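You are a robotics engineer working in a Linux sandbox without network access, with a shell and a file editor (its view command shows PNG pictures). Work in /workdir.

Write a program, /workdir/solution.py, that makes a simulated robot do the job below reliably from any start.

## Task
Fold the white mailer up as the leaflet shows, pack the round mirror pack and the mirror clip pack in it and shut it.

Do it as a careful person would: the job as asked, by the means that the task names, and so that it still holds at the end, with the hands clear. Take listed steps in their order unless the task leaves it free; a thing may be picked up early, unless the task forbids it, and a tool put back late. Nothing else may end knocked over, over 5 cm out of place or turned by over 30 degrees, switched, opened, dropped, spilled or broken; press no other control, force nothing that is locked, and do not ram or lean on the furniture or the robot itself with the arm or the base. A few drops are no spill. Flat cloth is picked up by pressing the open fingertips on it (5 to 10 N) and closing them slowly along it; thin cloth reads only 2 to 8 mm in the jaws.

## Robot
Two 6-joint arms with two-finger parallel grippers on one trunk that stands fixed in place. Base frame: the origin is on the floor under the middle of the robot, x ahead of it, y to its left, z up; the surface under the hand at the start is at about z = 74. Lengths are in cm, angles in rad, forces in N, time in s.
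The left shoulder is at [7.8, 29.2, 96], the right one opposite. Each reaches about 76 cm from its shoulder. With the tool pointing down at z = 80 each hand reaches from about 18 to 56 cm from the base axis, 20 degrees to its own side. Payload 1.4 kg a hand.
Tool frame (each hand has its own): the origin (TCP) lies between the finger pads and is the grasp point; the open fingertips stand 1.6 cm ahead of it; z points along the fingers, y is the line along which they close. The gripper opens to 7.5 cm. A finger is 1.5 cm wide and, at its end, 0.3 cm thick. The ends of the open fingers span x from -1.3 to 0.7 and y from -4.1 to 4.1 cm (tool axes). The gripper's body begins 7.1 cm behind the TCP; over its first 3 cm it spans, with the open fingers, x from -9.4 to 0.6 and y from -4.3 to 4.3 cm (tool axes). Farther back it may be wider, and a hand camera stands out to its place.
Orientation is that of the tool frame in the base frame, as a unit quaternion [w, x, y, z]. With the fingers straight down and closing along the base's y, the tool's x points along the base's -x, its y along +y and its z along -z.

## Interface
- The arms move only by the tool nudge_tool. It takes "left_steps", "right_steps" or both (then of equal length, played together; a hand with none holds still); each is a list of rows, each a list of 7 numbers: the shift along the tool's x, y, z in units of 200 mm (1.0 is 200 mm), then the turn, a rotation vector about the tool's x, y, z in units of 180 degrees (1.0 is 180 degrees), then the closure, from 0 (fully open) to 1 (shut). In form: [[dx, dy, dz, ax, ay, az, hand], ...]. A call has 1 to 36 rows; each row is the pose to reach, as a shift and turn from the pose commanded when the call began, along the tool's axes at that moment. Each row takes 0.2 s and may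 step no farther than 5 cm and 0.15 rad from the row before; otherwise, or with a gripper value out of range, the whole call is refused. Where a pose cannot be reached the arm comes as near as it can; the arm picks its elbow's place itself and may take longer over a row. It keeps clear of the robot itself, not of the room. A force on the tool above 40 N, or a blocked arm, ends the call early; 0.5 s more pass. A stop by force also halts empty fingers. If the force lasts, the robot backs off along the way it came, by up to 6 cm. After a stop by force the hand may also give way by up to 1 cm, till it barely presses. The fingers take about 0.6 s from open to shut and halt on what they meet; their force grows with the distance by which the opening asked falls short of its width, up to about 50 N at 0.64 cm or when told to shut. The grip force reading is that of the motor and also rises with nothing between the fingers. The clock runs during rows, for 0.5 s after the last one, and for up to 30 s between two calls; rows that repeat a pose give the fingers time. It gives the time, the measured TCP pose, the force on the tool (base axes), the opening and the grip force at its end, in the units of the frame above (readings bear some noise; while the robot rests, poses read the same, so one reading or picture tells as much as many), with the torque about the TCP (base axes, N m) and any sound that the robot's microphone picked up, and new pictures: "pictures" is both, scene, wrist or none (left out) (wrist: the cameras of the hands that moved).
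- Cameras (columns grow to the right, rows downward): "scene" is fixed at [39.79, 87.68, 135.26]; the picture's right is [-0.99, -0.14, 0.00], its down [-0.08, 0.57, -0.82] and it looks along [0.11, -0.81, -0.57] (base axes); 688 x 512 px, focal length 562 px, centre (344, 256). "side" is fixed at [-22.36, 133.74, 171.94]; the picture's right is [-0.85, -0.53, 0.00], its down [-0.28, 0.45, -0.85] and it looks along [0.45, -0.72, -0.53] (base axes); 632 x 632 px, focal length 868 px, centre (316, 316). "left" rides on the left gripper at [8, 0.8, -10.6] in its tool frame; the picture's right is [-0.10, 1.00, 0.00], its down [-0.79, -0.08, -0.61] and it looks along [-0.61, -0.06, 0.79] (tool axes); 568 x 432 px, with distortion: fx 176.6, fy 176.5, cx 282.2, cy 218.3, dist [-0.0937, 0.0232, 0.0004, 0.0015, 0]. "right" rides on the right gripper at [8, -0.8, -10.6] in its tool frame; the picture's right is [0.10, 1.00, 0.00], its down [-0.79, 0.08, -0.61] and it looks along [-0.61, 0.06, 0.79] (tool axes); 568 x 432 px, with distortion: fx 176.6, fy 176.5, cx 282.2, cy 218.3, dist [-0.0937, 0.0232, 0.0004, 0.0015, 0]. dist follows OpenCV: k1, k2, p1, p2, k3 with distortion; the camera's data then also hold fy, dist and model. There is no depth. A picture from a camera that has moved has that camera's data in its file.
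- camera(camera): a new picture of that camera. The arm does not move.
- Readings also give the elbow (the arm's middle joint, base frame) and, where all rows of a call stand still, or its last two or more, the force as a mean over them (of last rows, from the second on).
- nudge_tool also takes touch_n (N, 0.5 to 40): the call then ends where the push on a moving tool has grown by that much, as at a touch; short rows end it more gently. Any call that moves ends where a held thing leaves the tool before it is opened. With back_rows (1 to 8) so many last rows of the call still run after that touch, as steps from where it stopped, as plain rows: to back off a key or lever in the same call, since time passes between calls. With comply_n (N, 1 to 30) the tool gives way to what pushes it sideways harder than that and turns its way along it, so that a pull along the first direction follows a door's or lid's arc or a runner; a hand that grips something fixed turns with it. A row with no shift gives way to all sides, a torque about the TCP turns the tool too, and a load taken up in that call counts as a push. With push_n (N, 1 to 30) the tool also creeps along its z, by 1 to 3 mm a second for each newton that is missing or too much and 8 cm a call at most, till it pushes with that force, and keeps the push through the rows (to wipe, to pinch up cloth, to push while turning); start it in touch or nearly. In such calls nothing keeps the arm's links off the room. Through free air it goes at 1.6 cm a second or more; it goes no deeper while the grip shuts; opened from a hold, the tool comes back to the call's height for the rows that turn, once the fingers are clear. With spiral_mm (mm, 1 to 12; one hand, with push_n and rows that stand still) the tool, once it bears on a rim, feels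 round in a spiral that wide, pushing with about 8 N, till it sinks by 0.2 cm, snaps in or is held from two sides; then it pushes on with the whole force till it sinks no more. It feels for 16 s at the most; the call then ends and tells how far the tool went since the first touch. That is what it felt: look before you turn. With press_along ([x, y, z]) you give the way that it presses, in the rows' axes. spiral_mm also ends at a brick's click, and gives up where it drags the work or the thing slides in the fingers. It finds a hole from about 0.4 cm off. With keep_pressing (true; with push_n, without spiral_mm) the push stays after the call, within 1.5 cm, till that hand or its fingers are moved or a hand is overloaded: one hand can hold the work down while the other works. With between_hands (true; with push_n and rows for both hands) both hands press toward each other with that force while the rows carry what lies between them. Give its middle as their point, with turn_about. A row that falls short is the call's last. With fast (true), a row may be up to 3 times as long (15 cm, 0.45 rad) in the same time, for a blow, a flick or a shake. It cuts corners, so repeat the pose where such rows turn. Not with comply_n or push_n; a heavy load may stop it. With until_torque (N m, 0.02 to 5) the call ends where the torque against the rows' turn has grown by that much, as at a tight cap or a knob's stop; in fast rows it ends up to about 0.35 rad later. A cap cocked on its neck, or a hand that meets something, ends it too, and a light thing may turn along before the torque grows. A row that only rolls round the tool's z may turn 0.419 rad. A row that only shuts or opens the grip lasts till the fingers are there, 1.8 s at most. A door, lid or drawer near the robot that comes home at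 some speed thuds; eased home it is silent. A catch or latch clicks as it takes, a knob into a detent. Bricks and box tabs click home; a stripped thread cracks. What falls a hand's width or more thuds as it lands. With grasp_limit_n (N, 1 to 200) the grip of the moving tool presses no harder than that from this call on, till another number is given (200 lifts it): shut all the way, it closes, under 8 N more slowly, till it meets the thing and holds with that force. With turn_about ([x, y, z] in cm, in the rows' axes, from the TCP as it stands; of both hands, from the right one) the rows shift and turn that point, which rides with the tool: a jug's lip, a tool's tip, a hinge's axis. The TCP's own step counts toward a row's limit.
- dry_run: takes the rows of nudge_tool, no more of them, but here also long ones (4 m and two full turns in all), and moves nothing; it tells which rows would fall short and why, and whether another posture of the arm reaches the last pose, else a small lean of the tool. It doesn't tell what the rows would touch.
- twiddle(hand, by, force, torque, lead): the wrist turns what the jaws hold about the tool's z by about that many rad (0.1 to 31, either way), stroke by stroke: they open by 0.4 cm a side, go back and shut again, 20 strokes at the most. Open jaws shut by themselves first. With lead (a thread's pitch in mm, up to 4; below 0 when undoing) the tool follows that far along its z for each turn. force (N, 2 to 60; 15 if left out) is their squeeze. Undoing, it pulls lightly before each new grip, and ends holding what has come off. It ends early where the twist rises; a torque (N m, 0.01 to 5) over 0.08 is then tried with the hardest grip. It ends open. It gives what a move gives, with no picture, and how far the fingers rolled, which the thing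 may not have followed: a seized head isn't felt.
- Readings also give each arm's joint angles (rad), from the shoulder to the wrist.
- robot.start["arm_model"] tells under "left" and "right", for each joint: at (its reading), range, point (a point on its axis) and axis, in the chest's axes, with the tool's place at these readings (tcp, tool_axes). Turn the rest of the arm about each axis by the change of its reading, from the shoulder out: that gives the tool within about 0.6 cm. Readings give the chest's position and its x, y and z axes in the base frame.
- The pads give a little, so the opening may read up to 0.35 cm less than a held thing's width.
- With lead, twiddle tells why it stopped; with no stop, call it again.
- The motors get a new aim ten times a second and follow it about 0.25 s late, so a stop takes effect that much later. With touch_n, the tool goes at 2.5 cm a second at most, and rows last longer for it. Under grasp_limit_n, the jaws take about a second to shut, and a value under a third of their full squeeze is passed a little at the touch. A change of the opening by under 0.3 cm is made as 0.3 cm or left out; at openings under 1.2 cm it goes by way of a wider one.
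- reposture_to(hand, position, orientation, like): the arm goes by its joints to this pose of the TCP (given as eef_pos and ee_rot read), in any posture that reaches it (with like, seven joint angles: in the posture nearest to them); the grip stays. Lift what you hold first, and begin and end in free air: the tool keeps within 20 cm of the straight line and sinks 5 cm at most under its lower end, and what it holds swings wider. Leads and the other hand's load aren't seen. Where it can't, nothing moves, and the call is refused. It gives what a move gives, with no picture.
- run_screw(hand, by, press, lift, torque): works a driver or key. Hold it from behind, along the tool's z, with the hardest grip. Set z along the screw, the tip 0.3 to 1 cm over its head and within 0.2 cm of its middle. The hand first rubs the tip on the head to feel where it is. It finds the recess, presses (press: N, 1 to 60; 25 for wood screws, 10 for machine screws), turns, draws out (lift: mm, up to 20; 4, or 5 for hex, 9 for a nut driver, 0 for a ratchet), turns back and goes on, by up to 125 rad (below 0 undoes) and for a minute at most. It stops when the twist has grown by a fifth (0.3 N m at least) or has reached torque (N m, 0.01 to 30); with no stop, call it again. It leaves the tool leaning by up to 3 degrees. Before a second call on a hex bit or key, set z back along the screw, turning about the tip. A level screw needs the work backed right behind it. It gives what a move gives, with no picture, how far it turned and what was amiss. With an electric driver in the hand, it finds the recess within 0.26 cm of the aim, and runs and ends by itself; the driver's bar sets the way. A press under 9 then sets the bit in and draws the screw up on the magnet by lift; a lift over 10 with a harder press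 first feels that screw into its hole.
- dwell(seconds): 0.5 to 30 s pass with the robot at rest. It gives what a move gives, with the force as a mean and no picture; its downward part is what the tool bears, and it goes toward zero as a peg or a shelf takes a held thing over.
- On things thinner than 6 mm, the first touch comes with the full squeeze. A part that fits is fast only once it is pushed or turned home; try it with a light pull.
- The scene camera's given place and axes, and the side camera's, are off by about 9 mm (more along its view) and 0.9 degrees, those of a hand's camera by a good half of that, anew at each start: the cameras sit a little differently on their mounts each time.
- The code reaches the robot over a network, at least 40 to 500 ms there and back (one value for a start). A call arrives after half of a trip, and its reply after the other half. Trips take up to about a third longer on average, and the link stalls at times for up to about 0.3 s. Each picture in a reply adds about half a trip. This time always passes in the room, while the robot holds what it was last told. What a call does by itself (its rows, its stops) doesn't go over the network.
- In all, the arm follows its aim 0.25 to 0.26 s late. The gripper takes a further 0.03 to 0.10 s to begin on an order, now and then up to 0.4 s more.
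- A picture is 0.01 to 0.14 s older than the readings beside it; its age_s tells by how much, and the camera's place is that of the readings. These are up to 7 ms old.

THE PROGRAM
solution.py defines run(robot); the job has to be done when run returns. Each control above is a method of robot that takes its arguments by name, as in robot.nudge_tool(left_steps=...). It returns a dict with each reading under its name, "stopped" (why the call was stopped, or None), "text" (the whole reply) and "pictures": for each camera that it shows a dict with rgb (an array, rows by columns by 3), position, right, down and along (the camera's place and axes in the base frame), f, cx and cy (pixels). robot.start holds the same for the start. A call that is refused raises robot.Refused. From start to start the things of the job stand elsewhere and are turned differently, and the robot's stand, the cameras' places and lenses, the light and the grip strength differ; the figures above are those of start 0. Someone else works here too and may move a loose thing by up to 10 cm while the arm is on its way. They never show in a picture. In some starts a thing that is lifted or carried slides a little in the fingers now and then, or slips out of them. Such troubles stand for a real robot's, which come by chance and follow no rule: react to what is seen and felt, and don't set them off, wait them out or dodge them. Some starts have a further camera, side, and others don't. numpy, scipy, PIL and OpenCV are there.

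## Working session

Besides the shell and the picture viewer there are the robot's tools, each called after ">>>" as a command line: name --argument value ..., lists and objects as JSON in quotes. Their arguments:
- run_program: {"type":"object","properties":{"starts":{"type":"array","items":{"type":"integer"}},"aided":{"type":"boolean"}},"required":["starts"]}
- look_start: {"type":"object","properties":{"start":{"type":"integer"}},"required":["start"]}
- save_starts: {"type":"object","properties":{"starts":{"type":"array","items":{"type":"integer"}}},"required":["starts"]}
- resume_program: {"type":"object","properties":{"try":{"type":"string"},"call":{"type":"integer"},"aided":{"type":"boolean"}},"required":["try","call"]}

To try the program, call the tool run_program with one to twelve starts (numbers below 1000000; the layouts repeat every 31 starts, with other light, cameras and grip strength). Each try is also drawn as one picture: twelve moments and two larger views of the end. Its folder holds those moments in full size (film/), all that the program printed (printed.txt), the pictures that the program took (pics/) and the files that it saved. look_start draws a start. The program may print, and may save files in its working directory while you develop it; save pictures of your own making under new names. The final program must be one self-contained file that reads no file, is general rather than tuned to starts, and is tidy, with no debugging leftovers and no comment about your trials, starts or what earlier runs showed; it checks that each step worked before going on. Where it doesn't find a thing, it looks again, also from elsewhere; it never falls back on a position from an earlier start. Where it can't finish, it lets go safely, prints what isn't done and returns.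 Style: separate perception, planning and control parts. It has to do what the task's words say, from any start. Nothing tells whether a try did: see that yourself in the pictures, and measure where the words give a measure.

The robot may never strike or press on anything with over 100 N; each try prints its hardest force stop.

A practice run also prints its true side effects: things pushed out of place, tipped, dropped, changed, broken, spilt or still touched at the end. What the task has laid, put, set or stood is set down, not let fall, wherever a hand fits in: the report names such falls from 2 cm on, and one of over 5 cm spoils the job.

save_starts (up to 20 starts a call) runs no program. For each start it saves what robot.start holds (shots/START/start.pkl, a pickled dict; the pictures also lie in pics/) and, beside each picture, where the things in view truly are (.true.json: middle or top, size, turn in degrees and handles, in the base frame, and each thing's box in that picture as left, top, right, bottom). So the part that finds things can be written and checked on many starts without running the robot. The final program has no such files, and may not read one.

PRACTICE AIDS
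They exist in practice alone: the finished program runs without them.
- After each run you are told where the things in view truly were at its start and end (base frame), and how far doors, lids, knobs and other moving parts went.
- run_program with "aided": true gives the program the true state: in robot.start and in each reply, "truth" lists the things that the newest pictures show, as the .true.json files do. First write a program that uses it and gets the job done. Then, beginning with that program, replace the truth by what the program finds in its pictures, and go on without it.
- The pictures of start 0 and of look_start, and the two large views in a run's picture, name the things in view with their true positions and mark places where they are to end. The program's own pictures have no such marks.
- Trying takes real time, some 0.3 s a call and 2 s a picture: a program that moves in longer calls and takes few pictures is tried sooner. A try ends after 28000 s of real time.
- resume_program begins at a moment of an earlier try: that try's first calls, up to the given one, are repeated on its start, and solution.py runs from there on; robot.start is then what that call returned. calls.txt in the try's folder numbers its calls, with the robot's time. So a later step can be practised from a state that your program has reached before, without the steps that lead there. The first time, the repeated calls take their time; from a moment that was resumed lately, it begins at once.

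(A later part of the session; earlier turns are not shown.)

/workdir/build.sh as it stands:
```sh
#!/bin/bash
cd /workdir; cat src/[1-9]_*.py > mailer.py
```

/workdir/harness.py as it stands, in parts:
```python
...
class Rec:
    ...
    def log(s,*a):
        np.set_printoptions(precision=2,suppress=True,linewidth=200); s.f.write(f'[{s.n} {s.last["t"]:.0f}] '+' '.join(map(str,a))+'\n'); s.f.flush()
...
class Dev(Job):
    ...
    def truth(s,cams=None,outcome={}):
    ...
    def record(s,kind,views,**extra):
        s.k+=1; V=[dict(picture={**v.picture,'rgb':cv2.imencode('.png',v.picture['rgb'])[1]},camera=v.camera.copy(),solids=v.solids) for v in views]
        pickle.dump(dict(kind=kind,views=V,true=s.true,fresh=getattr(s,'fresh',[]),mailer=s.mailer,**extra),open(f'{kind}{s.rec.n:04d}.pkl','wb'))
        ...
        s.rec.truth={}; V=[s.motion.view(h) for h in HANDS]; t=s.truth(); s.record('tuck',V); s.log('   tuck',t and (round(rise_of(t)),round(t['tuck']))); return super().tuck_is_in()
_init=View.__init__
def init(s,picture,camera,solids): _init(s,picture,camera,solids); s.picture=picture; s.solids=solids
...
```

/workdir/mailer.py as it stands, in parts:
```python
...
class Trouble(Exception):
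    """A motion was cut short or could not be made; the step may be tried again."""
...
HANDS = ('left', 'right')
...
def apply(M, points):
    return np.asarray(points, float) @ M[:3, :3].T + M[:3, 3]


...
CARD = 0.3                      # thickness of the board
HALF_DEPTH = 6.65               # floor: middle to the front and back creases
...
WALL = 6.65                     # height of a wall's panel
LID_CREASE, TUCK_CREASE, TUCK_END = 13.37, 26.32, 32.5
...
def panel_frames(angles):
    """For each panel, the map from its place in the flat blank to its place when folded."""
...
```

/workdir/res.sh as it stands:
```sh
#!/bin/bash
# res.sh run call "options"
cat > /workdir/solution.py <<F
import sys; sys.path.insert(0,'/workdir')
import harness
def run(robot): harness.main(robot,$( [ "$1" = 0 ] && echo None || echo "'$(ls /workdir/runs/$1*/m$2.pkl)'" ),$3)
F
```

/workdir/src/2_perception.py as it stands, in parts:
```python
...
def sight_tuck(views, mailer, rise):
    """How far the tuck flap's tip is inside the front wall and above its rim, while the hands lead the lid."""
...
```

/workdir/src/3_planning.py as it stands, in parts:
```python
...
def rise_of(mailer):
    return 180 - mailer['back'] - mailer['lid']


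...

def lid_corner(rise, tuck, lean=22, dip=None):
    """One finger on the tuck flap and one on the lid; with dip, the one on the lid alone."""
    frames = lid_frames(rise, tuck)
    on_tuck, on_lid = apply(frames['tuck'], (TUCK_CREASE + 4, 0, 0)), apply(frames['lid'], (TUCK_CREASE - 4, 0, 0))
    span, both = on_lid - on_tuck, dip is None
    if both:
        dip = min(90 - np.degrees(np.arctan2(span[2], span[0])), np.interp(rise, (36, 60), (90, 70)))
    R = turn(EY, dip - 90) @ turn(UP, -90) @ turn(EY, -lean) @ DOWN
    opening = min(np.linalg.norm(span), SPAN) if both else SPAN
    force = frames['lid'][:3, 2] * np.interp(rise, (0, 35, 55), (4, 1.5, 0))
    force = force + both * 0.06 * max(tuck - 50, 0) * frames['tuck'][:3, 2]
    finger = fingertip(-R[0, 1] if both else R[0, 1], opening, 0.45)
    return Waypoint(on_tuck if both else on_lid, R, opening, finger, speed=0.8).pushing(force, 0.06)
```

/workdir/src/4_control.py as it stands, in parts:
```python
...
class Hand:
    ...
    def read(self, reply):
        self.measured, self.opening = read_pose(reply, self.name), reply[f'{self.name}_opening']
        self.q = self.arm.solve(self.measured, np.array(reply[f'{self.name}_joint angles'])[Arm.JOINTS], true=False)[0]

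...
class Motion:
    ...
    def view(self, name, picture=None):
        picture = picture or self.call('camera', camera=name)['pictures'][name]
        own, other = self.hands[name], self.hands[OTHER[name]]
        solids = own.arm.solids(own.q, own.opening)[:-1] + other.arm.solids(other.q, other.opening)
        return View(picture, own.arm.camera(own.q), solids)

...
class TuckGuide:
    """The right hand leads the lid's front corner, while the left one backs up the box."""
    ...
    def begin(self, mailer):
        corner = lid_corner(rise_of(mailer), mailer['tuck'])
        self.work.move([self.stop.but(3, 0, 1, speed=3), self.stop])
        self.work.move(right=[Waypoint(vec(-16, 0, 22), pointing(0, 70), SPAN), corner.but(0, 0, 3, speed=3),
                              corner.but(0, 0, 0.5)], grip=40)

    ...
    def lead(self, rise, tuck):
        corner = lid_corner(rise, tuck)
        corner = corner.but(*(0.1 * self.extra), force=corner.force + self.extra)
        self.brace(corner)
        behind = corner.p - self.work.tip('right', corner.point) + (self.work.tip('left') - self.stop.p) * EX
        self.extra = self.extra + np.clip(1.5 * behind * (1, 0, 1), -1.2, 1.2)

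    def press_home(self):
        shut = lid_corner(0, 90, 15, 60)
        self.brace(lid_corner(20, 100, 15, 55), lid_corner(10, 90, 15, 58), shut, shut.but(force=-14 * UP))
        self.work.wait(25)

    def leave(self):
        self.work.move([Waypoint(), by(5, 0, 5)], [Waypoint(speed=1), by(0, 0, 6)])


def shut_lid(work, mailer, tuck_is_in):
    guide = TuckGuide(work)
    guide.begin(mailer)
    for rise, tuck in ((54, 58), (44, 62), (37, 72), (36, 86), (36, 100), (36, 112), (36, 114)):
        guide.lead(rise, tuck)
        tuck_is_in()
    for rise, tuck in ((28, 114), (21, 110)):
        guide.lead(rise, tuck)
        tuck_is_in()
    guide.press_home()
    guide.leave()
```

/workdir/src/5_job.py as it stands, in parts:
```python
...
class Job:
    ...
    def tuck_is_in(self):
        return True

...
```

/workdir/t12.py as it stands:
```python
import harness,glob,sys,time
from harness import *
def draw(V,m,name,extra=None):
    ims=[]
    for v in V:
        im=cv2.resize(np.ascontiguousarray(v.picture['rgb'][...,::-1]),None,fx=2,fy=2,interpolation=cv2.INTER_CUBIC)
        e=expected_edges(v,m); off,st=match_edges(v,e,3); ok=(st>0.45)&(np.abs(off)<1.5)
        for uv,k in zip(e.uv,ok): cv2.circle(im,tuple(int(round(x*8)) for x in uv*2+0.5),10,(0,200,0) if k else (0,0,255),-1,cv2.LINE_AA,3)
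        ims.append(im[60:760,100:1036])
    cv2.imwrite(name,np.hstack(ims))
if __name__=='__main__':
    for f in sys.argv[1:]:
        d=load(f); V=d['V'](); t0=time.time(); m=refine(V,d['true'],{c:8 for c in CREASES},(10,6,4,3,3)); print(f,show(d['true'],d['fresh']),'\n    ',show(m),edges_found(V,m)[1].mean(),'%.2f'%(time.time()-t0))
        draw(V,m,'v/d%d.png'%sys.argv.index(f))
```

```bash
cd /workdir && cat src/5_job.py
```

```text
# ======================================================================================
# The job
# ======================================================================================

# A skill gets the hands, the mailer as its side sees it and the number of earlier tries.
# The outcome gives the angles at which the creases are expected to come to rest.
Step = namedtuple('Step', 'name station side skill outcome')
MOST_TRIES = 6
SIDE_WALL = {f'left {panel}': 90 for panel in ('outer', 'top', 'inner', 'front ear', 'back ear')}


def wall_steps(mailer, edge):
    """The front and the back wall can be overfolded only while their ears stand out."""
    if mailer['back'] < 10 and mailer['left wing'] < 11:
        yield Step('lifting a wing', 'back', 'left', lambda w, m, n: lift_flap(w, WING_FLAP, n), {'left wing': 16})
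    if mailer['back'] < 74:
        yield Step('raising the back wall', 'back', 'left', lambda w, m, n: raise_back_wall(w, m, 158),
                   {'back': 83, 'lid': -27, 'left wing': 15, 'left back ear': -41, 'right back ear': -41})
    if mailer['front'] < 7 and not front_overhangs(edge):
        yield Step('lifting the front wall', 'front', 'left', lambda w, m, n: lift_flap(w, FRONT_FLAP, n), {'front': 11})
    if mailer['front'] < 76:
        yield Step('raising the front wall', 'front' if front_overhangs(edge) else 'sweep', 'left',
                   lambda w, m, n: raise_front_wall(w, m, 158), {'front': 90, 'left front ear': -42, 'right front ear': -42})
    if mailer['front'] > 89:
        yield Step('easing the front wall', 'tray', 'left', lambda w, m, n: ease_front_wall(w, 79 - 3 * n), {'front': 84})


def tray_steps(mailer, edge, latched, tries):
    """The steps still needed to make a tray of the blank, in the leaflet's order."""
    open_sides = [side for side in HANDS if side not in latched]
    if max(mailer[name] for name in CREASES if name.endswith('ear')) < 40:
        yield from wall_steps(mailer, edge)
    for side in open_sides:
        for wall in ('front', 'back'):
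            if mailer[f'{side} {wall} ear'] < 70 and mailer[f'{side} outer'] < 20:
                yield Step(f'folding the {side} {wall} ear', 'tray', side,
                           lambda w, m, n, wall=wall: fold_ear(w, m, wall, 135 + 4 * n), {f'left {wall} ear': 84})
    for side in open_sides:
        if mailer[f'{side} outer'] + bend_of(mailer.for_side(side)) < 6:
            yield Step(f'lifting the {side} wall', 'tray', side, lambda w, m, n: lift_flap(w, INNER_FLAP, n),
                       {'left inner': 13})
        for wall in ('back', 'front'):
            if not latched and mailer[wall] < 87 and tries[f'righting the {wall} wall'] <= tries[f'closing the {side} wall']:
                yield Step(f'righting the {wall} wall', 'tray', side, lambda w, m, n, wall=wall: right_wall(w, m, wall), {wall: 90})
        yield Step(f'closing the {side} wall', 'tray', side, lambda w, m, n, side=side: close_side_wall(w, m) and latched.add(side),
                   {'front': 89, 'back': 89, **SIDE_WALL})


def lid_steps(mailer, tuck_is_in):
    """The steps still needed to shut the packed tray."""
    if rise_of(mailer) < 6:
        return
    for side in HANDS:
        if mailer[f'{side} wing'] < 42:
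            yield Step(f'creasing the {side} wing', 'lid flaps', side,
                       lambda w, m, n: crease_by_handle(w, wing_crease(m), 12, 4), {'left wing': 57, 'lid': -20})
        if mailer[f'{side} wing'] < 88:
            yield Step(f'folding the {side} wing', 'lid flaps', side,
                       lambda w, m, n: flatten_wing(w, m, 172 + 2 * n), {'left wing': 97, 'lid': -17})
    if mailer['tuck'] < 42:
        yield Step('creasing the tuck flap', 'tuck', 'left',
                   lambda w, m, n: crease_by_handle(w, tuck_crease(m, 92), 40, 20), {'tuck': 54})
    if rise_of(mailer) > 82:
        yield Step('lowering the lid', 'shut', 'left', lambda w, m, n: lower_lid(w, m, 47 - 6 * n), {'lid': 16, 'back': 91})
    yield Step('shutting the lid', 'shut', 'left', lambda w, m, n: shut_lid(w, m, tuck_is_in),
               {'lid': 91, 'back': 91, 'tuck': 89})


class Job:
    def __init__(self, robot):
        self.motion = Motion(robot)
        self.first_views = [self.motion.view(name, robot.start['pictures'][name]) for name in HANDS]
        self.table, self.edge, self.mailer = TABLE, 0, None
        self.packs = {}                 # where each pack was last seen
        self.latched = set()            # the sides whose tabs have clicked home
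        self.tries = Counter()
        self.stages = [('finding the mailer', self.survey), ('making room', self.make_room),
                       ('folding the tray', self.fold_tray), ('packing', self.pack), ('shutting the lid', self.shut)]

    def run(self):
        try:
            while self.stages:
                self.stages[0][1]()
                self.stages.pop(0)
            print('The mailer is folded, packed and shut.')
        except (GiveUp, Trouble) as reason:
            print(f'Gave up ({reason}). Not done: {", ".join(name for name, _ in self.stages)}.')
            self.back_out()

    # ---- Moving about and looking ----------------------------------------------------------

    def on_table(self, side='left'):
        return Work(self.motion, planar(0, 0, 0, self.table), side == 'right')

    def at_mailer(self, side='left'):
        return Work(self.motion, self.mailer.frame, side == 'right')

    def stand_by(self, *offset):
        x, y = np.clip(self.mailer.frame[:2, 3], (34, -8), (44, 8))
        waypoint = STANDBY.but(*offset)
        Work(self.motion, planar(x, y, 0, self.table)).move(waypoint, waypoint.but(0, -2 * waypoint.p[1], 0), hold=2)

    def back_out(self):
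        """Lets go of the card, draws the hands straight back and lifts them."""
        for name, hand in self.motion.hands.items():
            work = self.on_table(name)
            hand.stay()
            try:
                work.move(Waypoint(opening=max(hand.opening, 3) if hand.opening > 0.1 else 0), hold=3)
                if work.tip('left')[2] < 15 or work.aim('left')[2, 2] > -0.7:
                    work.move(by(*(-7 * work.aim('left')[:3, 2]), speed=1.5))
                work.move(by(0, 0, max(0.1, 15 - work.tip('left')[2])))
                self.motion.anchor(name)
            except Trouble as trouble:
                print(f'The {name} hand could not back out: {trouble}')

    def attempt(self, name, action):
        """Runs an action, counts the try, and backs out of it if it goes wrong."""
        if self.tries[name] >= MOST_TRIES:
            raise GiveUp(f'{name} failed {MOST_TRIES} times')
        self.tries[name] += 1
        try:
            action()
        except Trouble as trouble:
            print(f'Trouble with {name}: {trouble}')
            self.back_out()

    def look(self, outcome=None):
        """Brings the mailer's place and angles up to date."""
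        for offset in (ZERO, (0, 3, 7), (-2, -3, 3)):
            self.stand_by(*offset)
            if self.observe([self.motion.view(name) for name in HANDS], outcome or {}):
                return
        raise GiveUp('the mailer is lost from sight')

    def observe(self, views, outcome):
        fixed = {crease: angle for side in self.latched for crease, angle in for_side(SIDE_WALL, side).items()}
        if len(self.latched) == 2:
            fixed['front'] = 89
        seen = track(views, self.mailer.folded(fixed), outcome, fixed)
        self.mailer = seen or self.mailer
        return seen is not None

    # ---- Finding the mailer --------------------------------------------------------------------

    def survey(self):
        views = self.first_views
        for _ in range(3):
            self.on_table().move(ASIDE, ASIDE.but(0, -2 * ASIDE.p[1], 0))
            blank = guess_blank(views)
            if blank is not None:
                self.mailer, misfit = calibrate({name: hand.arm for name, hand in self.motion.hands.items()},
                                                self.calibration_tour(blank), blank)
                if misfit < 2:
                    self.table = self.mailer.frame[2, 3]
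                    self.edge = find_table_edge([view for view in views if locate_camera(view, self.mailer)], self.mailer)
                    return
            self.on_table().move(STANDBY.but(36, -6, 6), STANDBY.but(36, -34, 6))
            views = [self.motion.view(name) for name in HANDS]
        raise GiveUp('the flat mailer was not found')

    def calibration_tour(self, blank):
        """Each hand looks at the flat blank from several poses."""
        sightings = []
        centre = planar(*np.clip(blank.frame[:2, 3], (36, -2), (39, 5)), 0, self.table)
        for name, hand in self.motion.hands.items():
            work = Work(self.motion, centre, name == 'right')
            for waypoint in CALIBRATION_TOUR:
                if work.reaches('left', [waypoint]):
                    work.move(waypoint, hold=3)
                    camera = sight_blank(self.motion.view(name), blank)
                    if camera is not None:
                        sightings.append((name, hand.q, camera))
            self.on_table(name).move(ASIDE)
        return sightings

    # ---- The packs -----------------------------------------------------------------------------

    def side_for(self, pack):
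        y = self.packs[pack][1, 3]
        return 'left' if y > 8 else 'right' if y < -8 else pack.hand

    def see_pack(self, pack, views):
        sighting = find_pack(views, pack, self.mailer)
        if sighting is not None:
            self.packs[pack] = sighting.frame
        return sighting is not None

    def search_pack(self, pack):
        for side in (pack.hand, OTHER[pack.hand]):
            for waypoint in SEARCH_TOUR:
                self.on_table(side).move(waypoint, hold=2)
                found = self.see_pack(pack, [self.motion.view(side)])
                if found:
                    break
            self.on_table(side).move(ASIDE)
            if found:
                return
        raise GiveUp(f'the {pack.name} was not found')

    def take(self, pack):
        """Hovers over a pack until it is seen where it was expected, and grasps it.

        Gives the side, the pack's yaw as the jaws hold it and the tool's axes, as that side sees them."""
        for _ in range(4):
            side = self.side_for(pack)
            work, before = self.on_table(side), self.packs[pack]
            p, yaw, R = choose_grasp(work, pack, before)
            work.move([hovering(p, R).but(0, 0, 5), hovering(p, R)], hold=2)
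            if not self.see_pack(pack, [self.motion.view(side)]):
                work.move(by(0, 0, 6))
                self.search_pack(pack)
            elif gap(before, self.packs[pack])[0] < 1.5:
                p, yaw, R = choose_grasp(work, pack, self.packs[pack])
                work.move(hovering(p, R))
                grasp_pack(work, pack, p, R)
                return side, yaw, R
        raise Trouble(f'the {pack.name} keeps moving')

    def carry(self, pack, goal, height):
        """Brings a pack to a frame and looks at it there."""
        side, yaw, R = self.take(pack)
        work = self.on_table(side)
        seat = work.local(goal)
        carry_pack(work, pack, seat[:3, 3], turn(UP, wrap(heading_of(seat) + 70, 180) - 70 - yaw) @ R, height)
        self.packs[pack] = goal
        seen = self.see_pack(pack, [self.motion.view(side)])
        work.move([by(0, 0, 5), ASIDE])
        if not seen:
            self.search_pack(pack)

    def park(self, pack, taken):
        side = self.side_for(pack)
        self.on_table(side).move(ASIDE, hold=2)
        ground = free_ground([self.motion.view(side)], self.table, self.edge)
        spot = parking_spot(ground, taken, self.packs[pack][:2, 3], self.motion.hands[side].arm.points[1])
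        if spot is None:
            raise GiveUp(f'there is no free place for the {pack.name}')
        self.carry(pack, planar(*spot, -20 * SIGN[side], self.table), 2)

    def make_room(self):
        """Moves the packs out of the area in which the mailer will be folded."""
        stations = plan_stations(self.edge)
        taken = work_area([self.mailer.frame] + [stations[name].frame(self.table) for name in ('back', 'front', 'tray')])
        wider = cv2.dilate(taken.astype(np.uint8), np.ones((7, 7), np.uint8)) > 0
        for pack in PACKS:
            self.search_pack(pack)
            while taken[cell_of(self.packs[pack][:2, 3])]:
                self.attempt(f'moving the {pack.name} aside', lambda: self.park(pack, wider))

    def pack(self):
        for pack in PACKS:
            self.search_pack(pack)
            while not is_packed(pack, self.packs[pack], self.mailer):
                self.look()
                self.bring_to('tray')
                self.on_table(OTHER[self.side_for(pack)]).move(ASIDE)
                seat = self.mailer.frame @ planar(*PACK_SEATS[pack.name], 90, CARD)
                self.attempt(f'packing the {pack.name}', lambda: self.carry(pack, seat, 10))

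    # ---- The mailer ----------------------------------------------------------------------------

    def bring_to(self, name):
        station = plan_stations(self.edge)[name]
        frame = station.frame(self.table)
        while not station.holds(self.mailer):
            if self.mailer['front'] > 60:
                self.on_table('right').move(ASIDE)
                self.attempt(f'moving the mailer for {name}', lambda: tow(self.at_mailer(), frame))
            else:
                self.attempt(f'moving the mailer for {name}', lambda: drag(self.at_mailer(), self.mailer, frame))
            self.mailer = Mailer(frame, self.mailer.angles)
            self.look()
        self.tries[f'moving the mailer for {name}'] = 0

    def work_through(self, steps):
        """Does the first step that the mailer's state calls for and looks again, until none is left."""
        self.look()
        while (step := next(steps(), None)) is not None:
            self.bring_to(step.station)
            again = self.tries[step.name]
            self.attempt(step.name, lambda: step.skill(self.at_mailer(step.side), self.mailer.for_side(step.side), again))
            self.look(for_side(step.outcome, step.side))

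    def fold_tray(self):
        self.work_through(lambda: tray_steps(self.mailer, self.edge, self.latched, self.tries))

    def tuck_is_in(self):
        return True

    def shut(self):
        self.work_through(lambda: lid_steps(self.mailer, self.tuck_is_in))


def run(robot):
    Job(robot).run()
```

```bash
cd /workdir && cat t16.py && python t16.py 079 2>&1 | tail -20; ls runs | tail -8
```

```text
import harness,glob,sys,time
from harness import *
from t12 import draw
def off(m):
    F=panel_frames(m.angles); o=apply(F['tuck'],(TUCK_END,0,0))-apply(F['front'],(-HALF_DEPTH-WALL,0,CARD)); return o[[0,2]].round(2)
for f in sorted(glob.glob(f'runs/{sys.argv[1]}/tuck*.pkl')):
    d=load(f); V=d['V'](); t=d['true']; t0=time.time()
    if t['tuck']>70: print(f[-8:-4],round(rise_of(t)),round(t['tuck']),off(t),np.round(sight_tuck(V,d['mailer'],d.get('rise',rise_of(t)+4)),2),'%.1fs'%(time.time()-t0))
074_start1
075_start1
075_start8
076_start8
077_start8
078_start1
079_start1
080_start1
```

```bash
cd /workdir && python t16.py 079_start1 2>&1 | tail -20; python t16.py 080_start1; cat runs/080_start1/log.txt | cut -c1-220
```

```text
0485 31 74 [-2.7  2.6] [-2.46  2.54] 1.1s
0490 30 86 [-1.81  1.47] [-1.62  0.71] 1.0s
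0495 31 101 [-0.36  0.9 ] [-0.35  0.67] 1.0s
0500 31 105 [0.08 0.88] [0.12 2.59] 1.0s
0505 23 104 [ 0.03 -0.89] [ 0.5  -1.17] 1.0s
0510 18 103 [ 0.01 -2.16] [ 1.21 -2.24] 0.9s
[261 664]    (40.5 2.1 -1.6)  
[261 664] == lifting the right wall 
[263 666]     . l [ 0.3 21.8  3. ] err [-0.4  0.2 -0.1] F [ 0. -1.  1.] o 7.46 >>  
[265 669]     . l [ 0.4 21.7  0.1] err [-0.3  0.1 -0.1] F [ 1. -1. 17.] o 7.46 >>  
[267 671]     . l [ 0.3 21.8  0.1] err [-0.3  0.2 -0.1] F [-0. -1. 18.] o 6.4 >> (40.5 1.7 -1.8) b=88
[269 674]     . l [ 0.4 22.   0.1] err [-0.3  0.4 -0.1] F [ 1.  3. 18.] o 5.67 >>  
[271 676]     . l [ 0.6 20.9  2.2] err [-0.1 -0.1  0.2] rot [-2.  1.  1.] F [-2.  5. 21.] o 5.67 >>  rw=-6 ro=-1 rt=1 ri=36 b=87
[274 686]     . l [ 1.  26.1  9.7] err [0.3 0.1 0.2] F [ 5. -2. -0.] o 7.46 >> (40.7 2.0 -2.3) rw=-2 ro=0 rt=-2 ri=13 b=87 l=-31
[279 688]    (40.7 2.0 -2.4) ri=8 
[279 688] == closing the right wall 
[281 696]     . r [-0.3 -5.4  0.2] err [-0.3  0.1  0.2] F [ 2.  1. 17.] o 0.0 >>  
[283 701]     . l [-0.4 23.1  0.8] err [ 0.1 -0.3  0.2] F [ 4.  4. -2.] o 0.0 >>  rt=2 ri=19
[285 707]     . l [-0.5  9.6  3.4] err [-0.1 -0.4  0.7] F [-5.  6.  5.] o 2.13 >>  rfe=90 rbe=90 ro=90 rt=99 ri=60
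[287 709]     . l [-0.3  9.3  1.3] err [ 0.  -0.8  0.4] rot [-2. -0.  0.] F [-1.  1.  3.] o 3.39 >>  ro=89 rt=98 ri=59
[289 713]     . l [-0.1 10.3  1.5] err [ 0.2 -0.2  0.6] F [ 5. -6.  0.] o 0.91 >>  ro=90 rt=71 ri=109
[290 716]   ! heard: click, click
[291 716]     . l [-0.4 11.   0.6] err [-0.1  0.5 -0.3] F [-1. -5.  6.] o 1.26 >>  rt=81 ri=99
[293 719]     . l [-0.5 11.  -0. ] err [-0.2  0.5 -0.4] F [-1. -5. 18.] o 1.26 >>  rt=82
[295 723]     . l [ 0.  10.   9.7] err [ 0.  -0.2  0.2] F [-1.  1. -3.] o 2.97 >>  ri=98
[297 727]     . l [-0.1  9.9  9.7] err [-0.1 -0.3  0.2] F [-0.  1. -3.] o 0.0 >>  
[299 731]     . l [-0.3 10.   6.6] err [-0.3 -0.2 -0.5] F [ 1. -0. 22.] o 0.0 >>  ro=90 rt=94 ri=86
[301 733]     . l [ 0.   9.8 11.6] err [ 0.  -0.4  0.5] F [-0.  1. -3.] o 0.0 >>  ro=90 rt=93
[303 736]     . r [ 0.1 -5.3 10.3] err [0.1 0.2 0.3] F [-1.  0. -3.] o 0.0 >>  l=-33
[308 740]    (40.9 1.9 -2.3) rfe=90 rbe=90 ro=90 rt=90 ri=90 
[310 744]   pack round  [36.37 43.79 74.03] 162 true [37.04 43.63 75.03] 160.0 0
[316 747]    (40.8 1.9 -2.5)  
[317 751] END
```

```bash
cd /workdir && python - <<'E'
import re
p='src/4_control.py'; s=open(p).read()
i=s.index('def shut_lid(')
s=s[:i]+'''def shut_lid(work, mailer, see_tuck):
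    """Leads the tuck flap's tip in behind the front wall, by sight, and presses the lid home."""
    guide = TuckGuide(work)
    guide.begin(mailer)
    for rise, tuck in TUCK_STAGES:
        guide.lead(min(rise, max(36, rise_of(mailer))), max(tuck, mailer['tuck']))
    for _ in range(12):
        inside, above = see_tuck(rise)
        if inside > 0 and above < -0.8:
            guide.press_home()
            guide.leave()
            return
        if inside > 0.45:
            rise -= 4
        else:
            rise, tuck = min(rise + 3 * (above < 0.3), 39), min(tuck + 4, 134)
        guide.lead(rise, tuck)
    raise Trouble('the tuck flap does not go in')
'''
open(p,'w').write(s)
p='src/3_planning.py'; s=open(p).read()
s=s.replace('''def lid_corner(''','''TUCK_STAGES = ((54, 58), (44, 62), (37, 72), (36, 86), (36, 100), (36, 112), (36, 116))    # rise of the lid, tuck


def lid_corner(''')
open(p,'w').write(s)
p='src/5_job.py'; s=open(p).read()
s=s.replace('''    def tuck_is_in(self):
        return True
''','''    def see_tuck(self, rise):
        return sight_tuck([self.motion.view(name) for name in HANDS], self.mailer, rise)
''').replace('tuck_is_in','see_tuck')
open(p,'w').write(s)
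p='harness.py'; s=open(p).read()
i=s.index('    def tuck_is_in'); j=s.index('_init=View')
s=s[:i]+'''    def see_tuck(s,rise):
        s.rec.truth={}; V=[s.motion.view(h) for h in HANDS]; t=s.truth(); s.record('tuck',V,rise=rise); r=sight_tuck(V,s.mailer,rise); o=[]
        if t: F=panel_frames(t.angles); o=['| TRUE',round(rise_of(t)),round(t['tuck']),(apply(F['tuck'],(TUCK_END,0,0))-apply(F['front'],(-HALF_DEPTH-WALL,0,CARD)))[[0,2]].round(1)]
        s.log('   tuck',rise,np.round(r,1),*o); return r
'''+s[j:]
open(p,'w').write(s)
E
./build.sh && ./res.sh 079_start1 462 "" && cat solution.py
```

```text
import sys; sys.path.insert(0,'/workdir')
import harness
def run(robot): harness.main(robot,'/workdir/runs/079_start1/m462.pkl',)
```

>>> resume_program --try "079_start1" --call 462 --aided true

```text
start 1: the program ran to its end; ended at 1234 s after 21 calls; force stops 2, the hardest at 40 N; side effects: mirror clip pack was let fall 5 cm into its place; picture: runs/081_start1/film.png
truly, at the start (base frame, cm): white mailer middle [41.9, 0.4, 74.1], turned -102.0 degrees; round mirror pack middle [47.3, 37.3, 75.0], turned 138.0 degrees; white mailer inside top [42.3, 0.3, 74.3], turned -102.0 degrees; mirror clip pack middle [47.7, -33.3, 75.0], turned -54.0 degrees; white mailer right front ear middle [29.4, -10.8, 74.1], turned to -0.0 degrees (shut 90.0, open 0.0); white mailer left front ear middle [35.0, 15.6, 74.1], turned to -0.0 degrees (shut 90.0, open 0.0); white mailer right outer wall middle [38.9, -13.5, 74.1], turned to 0.0 degrees (shut 90.0, open 0.0); white mailer right wall top middle [38.1, -17.1, 74.1], turned to 0.0 degrees (shut 90.0, open 0.0); white mailer left wall top middle [45.6, 17.9, 74.1], turned to 0.0 degrees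 (shut 90.0, open 0.0); white mailer left outer wall middle [44.8, 14.3, 74.1], turned to 0.0 degrees (shut 90.0, open 0.0); white mailer right inner wall middle [37.4, -20.7, 74.1], turned to 0.0 degrees (shut 90.0, open 0.0); white mailer left inner wall middle [46.3, 21.4, 74.1], turned to 0.0 degrees (shut 90.0, open 0.0); white mailer front wall middle [32.1, 2.4, 74.1], turned to 0.0 degrees (shut 90.0, open 0.0); white mailer right back ear middle [48.7, -14.9, 74.1], turned to 0.0 degrees (shut 90.0, open 0.0); white mailer left back ear middle [54.3, 11.5, 74.1], turned to 0.0 degrees (shut 90.0, open 0.0); white mailer back wall middle [51.7, -1.7, 74.1], turned to -0.0 degrees (shut 90.0, open 0.0)
truly, at the end (base frame, cm): white mailer middle [43.1, -1.5, 74.1], turned -77.0 degrees; round mirror pack middle [43.9, 2.5, 75.3], turned 100.0 degrees; white mailer inside top [43.5, -1.4, 74.3], turned -77.0 degrees; mirror clip pack middle [36.8, -44.2, 75.0], turned 30.0 degrees; white mailer left lid wing middle [46.9, 10.6, 87.8], turned to 59.4 degrees (shut 90.0, open 0.0); white mailer left wall top middle [40.8, 8.8, 80.8], turned to 90.5 degrees (shut 90.0, open 0.0); white mailer right wall top middle [45.4, -11.7, 80.8], turned to 91.6 degrees (shut 90.0, open 0.0); white mailer left outer wall middle [40.7, 9.1, 77.5], turned to 89.6 degrees (shut 90.0, open 0.0); white mailer left inner wall middle [40.9, 8.4, 77.5], turned to 88.9 degrees (shut 90.0, open 0.0); white mailer tuck flap middle [53.9, 0.9, 96.2], turned to 1.4 degrees (shut 90.0, open 0.0); white mailer right outer wall middle [45.5, -12.1, 77.5], turned to 89.6 degrees (shut 90.0, open 0.0); white mailer right inner wall middle [45.3, -11.4, 77.5], turned to 87.8 degrees (shut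 90.0, open 0.0); white mailer lid middle [51.3, 0.4, 87.1], turned to -17.8 degrees (shut 90.0, open 0.0); white mailer right lid wing middle [54.0, -11.5, 87.2], turned to -1.2 degrees (shut 90.0, open 0.0); white mailer front wall middle [36.6, -2.9, 77.5], turned to 90.6 degrees (shut 90.0, open 0.0); white mailer back wall middle [49.5, 0.0, 77.5], turned to 91.0 degrees (shut 90.0, open 0.0)
truly, parts that move: white mailer right front ear turns from 90 (shut) to 0 (open) degrees: -0 at the start, -0 to 90 on the way, 89.6 at the end; white mailer left front ear turns from 90 (shut) to 0 (open) degrees: -0 at the start, -0 to 89.6 on the way, 89.6 at the end; white mailer right outer wall turns from 90 (shut) to 0 (open) degrees: 0 at the start, -0.1 to 90.4 on the way, 89.6 at the end; white mailer right wall top turns from 90 (shut) to 0 (open) degrees: 0 at the start, -1.4 to 99.4 on the way, 91.6 at the end; white mailer left wall top turns from 90 (shut) to 0 (open) degrees: 0 at the start, 0 to 92.7 on the way, 90.5 at the end; white mailer left outer wall turns from 90 (shut) to 0 (open) degrees: 0 at the start, 0 to 89.6 on the way, 89.6 at the end; white mailer right inner wall turns from 90 (shut) to 0 (open) degrees: 0 at the start, -0.1 to 110.4 on the way, 87.8 at the end; white mailer left inner wall turns from 90 (shut) to 0 (open) degrees: 0 at the start, 0 to 88.9 on the way, 88.9 at the end
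Gave up (the mailer is lost from sight). Not done: shutting the lid.
```

```bash
cd /workdir && cat runs/081_start1/log.txt | cut -c1-200; wc -l runs/079_start1/calls.txt runs/081_start1/calls.txt; head -3 runs/079_start1/calls.txt; tail -3 runs/079_start1/calls.txt; grep -n "" runs/079_start1/log.txt | cut -c1-170 | tail -75
```

```text
[467 1174]    LOST | TRUE l=-18 tk=1 lw=59 rw=-1 off(-4.3 -0.5 75.5) 16s
[472 1192]    LOST | TRUE l=-18 tk=1 lw=59 rw=-1 off(-4.3 -0.5 75.5) 17s
[477 1211]    LOST | TRUE l=-18 tk=1 lw=59 rw=-1 off(-4.3 -0.5 75.5) 16s
[477 1211] PRINT Gave up (the mailer is lost from sight). Not done: shutting the lid.
[483 1234] END
  518 runs/079_start1/calls.txt
  483 runs/081_start1/calls.txt
 1001 total
1 2.9 s nudge_tool
2 6.7 s nudge_tool
3 6.8 s camera
516 1242.1 s camera
517 1242.2 s camera
518 1242.3 s camera
1:[207 555]    (40.4 2.0 -3.0)  
2:[207 555] == lifting the left wall 
3:[219 579]    (40.3 2.1 -3.3) li=10 
4:[219 579] == righting the back wall 
5:[229 595]    (40.4 2.0 -1.6) b=92 
6:[229 595] == righting the front wall 
7:[239 611]    (40.5 1.9 -1.6) f=92 
8:[239 611] == closing the left wall 
9:[246 642]   ! heard: click, click
10:[256 662]    (40.6 2.0 -1.7) f=88 lfe=90 lbe=90 lo=90 lt=90 li=90 
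11:[256 662] == lifting the right wall 
12:[268 686]    (40.6 2.0 -2.2) ri=9 
13:[268 686] == closing the right wall 
14:[271 706]   ! stopped in row 27 (right hand): the held thing left the tool; the commanded pose is now the measured one
15:[271 706]   STOP stopped in row 27 (right hand): the held thing left the tool; the commanded pose is now the measured one
16:[274 714]   STOP stopped in row 5 (right hand): the force on the tool passed its limit at 40 N (the readings are from after the stop); the commanded pose is now the me
17:[274 714] PRINT Trouble with closing the right wall: stopped in row 5 (right hand): the force on the tool passed its limit at 40 N (the readings are from after the sto
18:[287 729]    (40.4 1.0 -2.4) rfe=85 ro=92 rt=90 ri=90 | TRUE rbe=90 
19:[287 729] == closing the right wall 1
20:[293 749]   ! heard: click, click
21:[304 773]    (40.4 0.9 -2.4) rfe=90 rbe=90 
22:[306 776]   pack round  [36.45 43.82 74.03] 162 true [37.04 43.63 75.03] 160.0 0
23:[312 780]    (40.4 0.9 -2.5)  
24:[313 783] == packing the round mirror pack 
25:[315 786]   pack round  [36.69 43.81 74.03] 160 true [37.04 43.63 75.03] 160.0 0
26:[324 806]   pack round  [41.19  4.79 74.33] 86 true [40.97  5.16 75.33] 86.0 0
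27:[327 812]   pack mirror [ 36.45 -43.49  74.03] 23 true [ 36.76 -43.37  75.03] 20.0 0
28:[333 816]    (40.4 0.9 -2.4)  
29:[334 819] == packing the mirror clip pack 
30:[336 822]   pack mirror [ 36.57 -43.57  74.03] 21 true [ 36.76 -43.37  75.03] 20.0 0
31:[345 843]   pack mirror [40.89 -2.43 74.33] 88 true [40.72 -2.85 75.33] 88.0 0
32:[351 850]    (40.4 0.9 -2.4)  
33:[351 850] == creasing the left wing 
34:[366 890]    (40.7 0.9 -3.6) l=-21 lw=60 
35:[366 890] == folding the left wing 
36:[377 934]    (41.2 0.4 -6.9) lw=102 
37:[378 938] == moving the mailer for lid flaps 
38:[388 956]    (40.8 0.0 -0.7)  
39:[388 956] == creasing the right wing 
40:[403 996]    (40.9 -0.0 -0.8) l=-20 rw=56 | TRUE off(0.3 0.2 0.0) 
41:[403 996] == folding the right wing 
42:[413 1039]    (41.5 0.5 3.7) rw=102 | TRUE off(0.2 0.3 0.1) 
43:[414 1043] == moving the mailer for tuck 
44:[424 1061]    (42.1 -2.0 18.9)  | TRUE tk=0 off(0.3 0.3 0.3) 
45:[424 1061] == creasing the tuck flap 
46:[439 1120]    (42.2 -2.2 18.9) tk=58 
47:[440 1123] == moving the mailer for shut 
48:[450 1146]    (38.4 -2.5 89.4) tk=61 rw=106 | TRUE rw=100 
49:[450 1146] == lowering the lid 
50:[462 1173]    (38.4 -2.7 88.4) l=13 | TRUE rw=100 
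51:[462 1173] == shutting the lid 
52:[470 1191]    tuck (57, 65)
53:[475 1193]    tuck (46, 67)
54:[480 1196]    tuck (36, 68)
55:[485 1197]    tuck (31, 74)
56:[490 1199]    tuck (30, 86)
57:[495 1200]    tuck (31, 101)
58:[500 1202]    tuck (31, 105)
59:[505 1204]    tuck (23, 104)
60:[510 1206]    tuck (18, 103)
61:[518 1242]    (38.5 -2.5 88.2) l=88 tk=87 
62:[518 1242] PRINT The mailer is folded, packed and shut.
63:[518 1242] END
```

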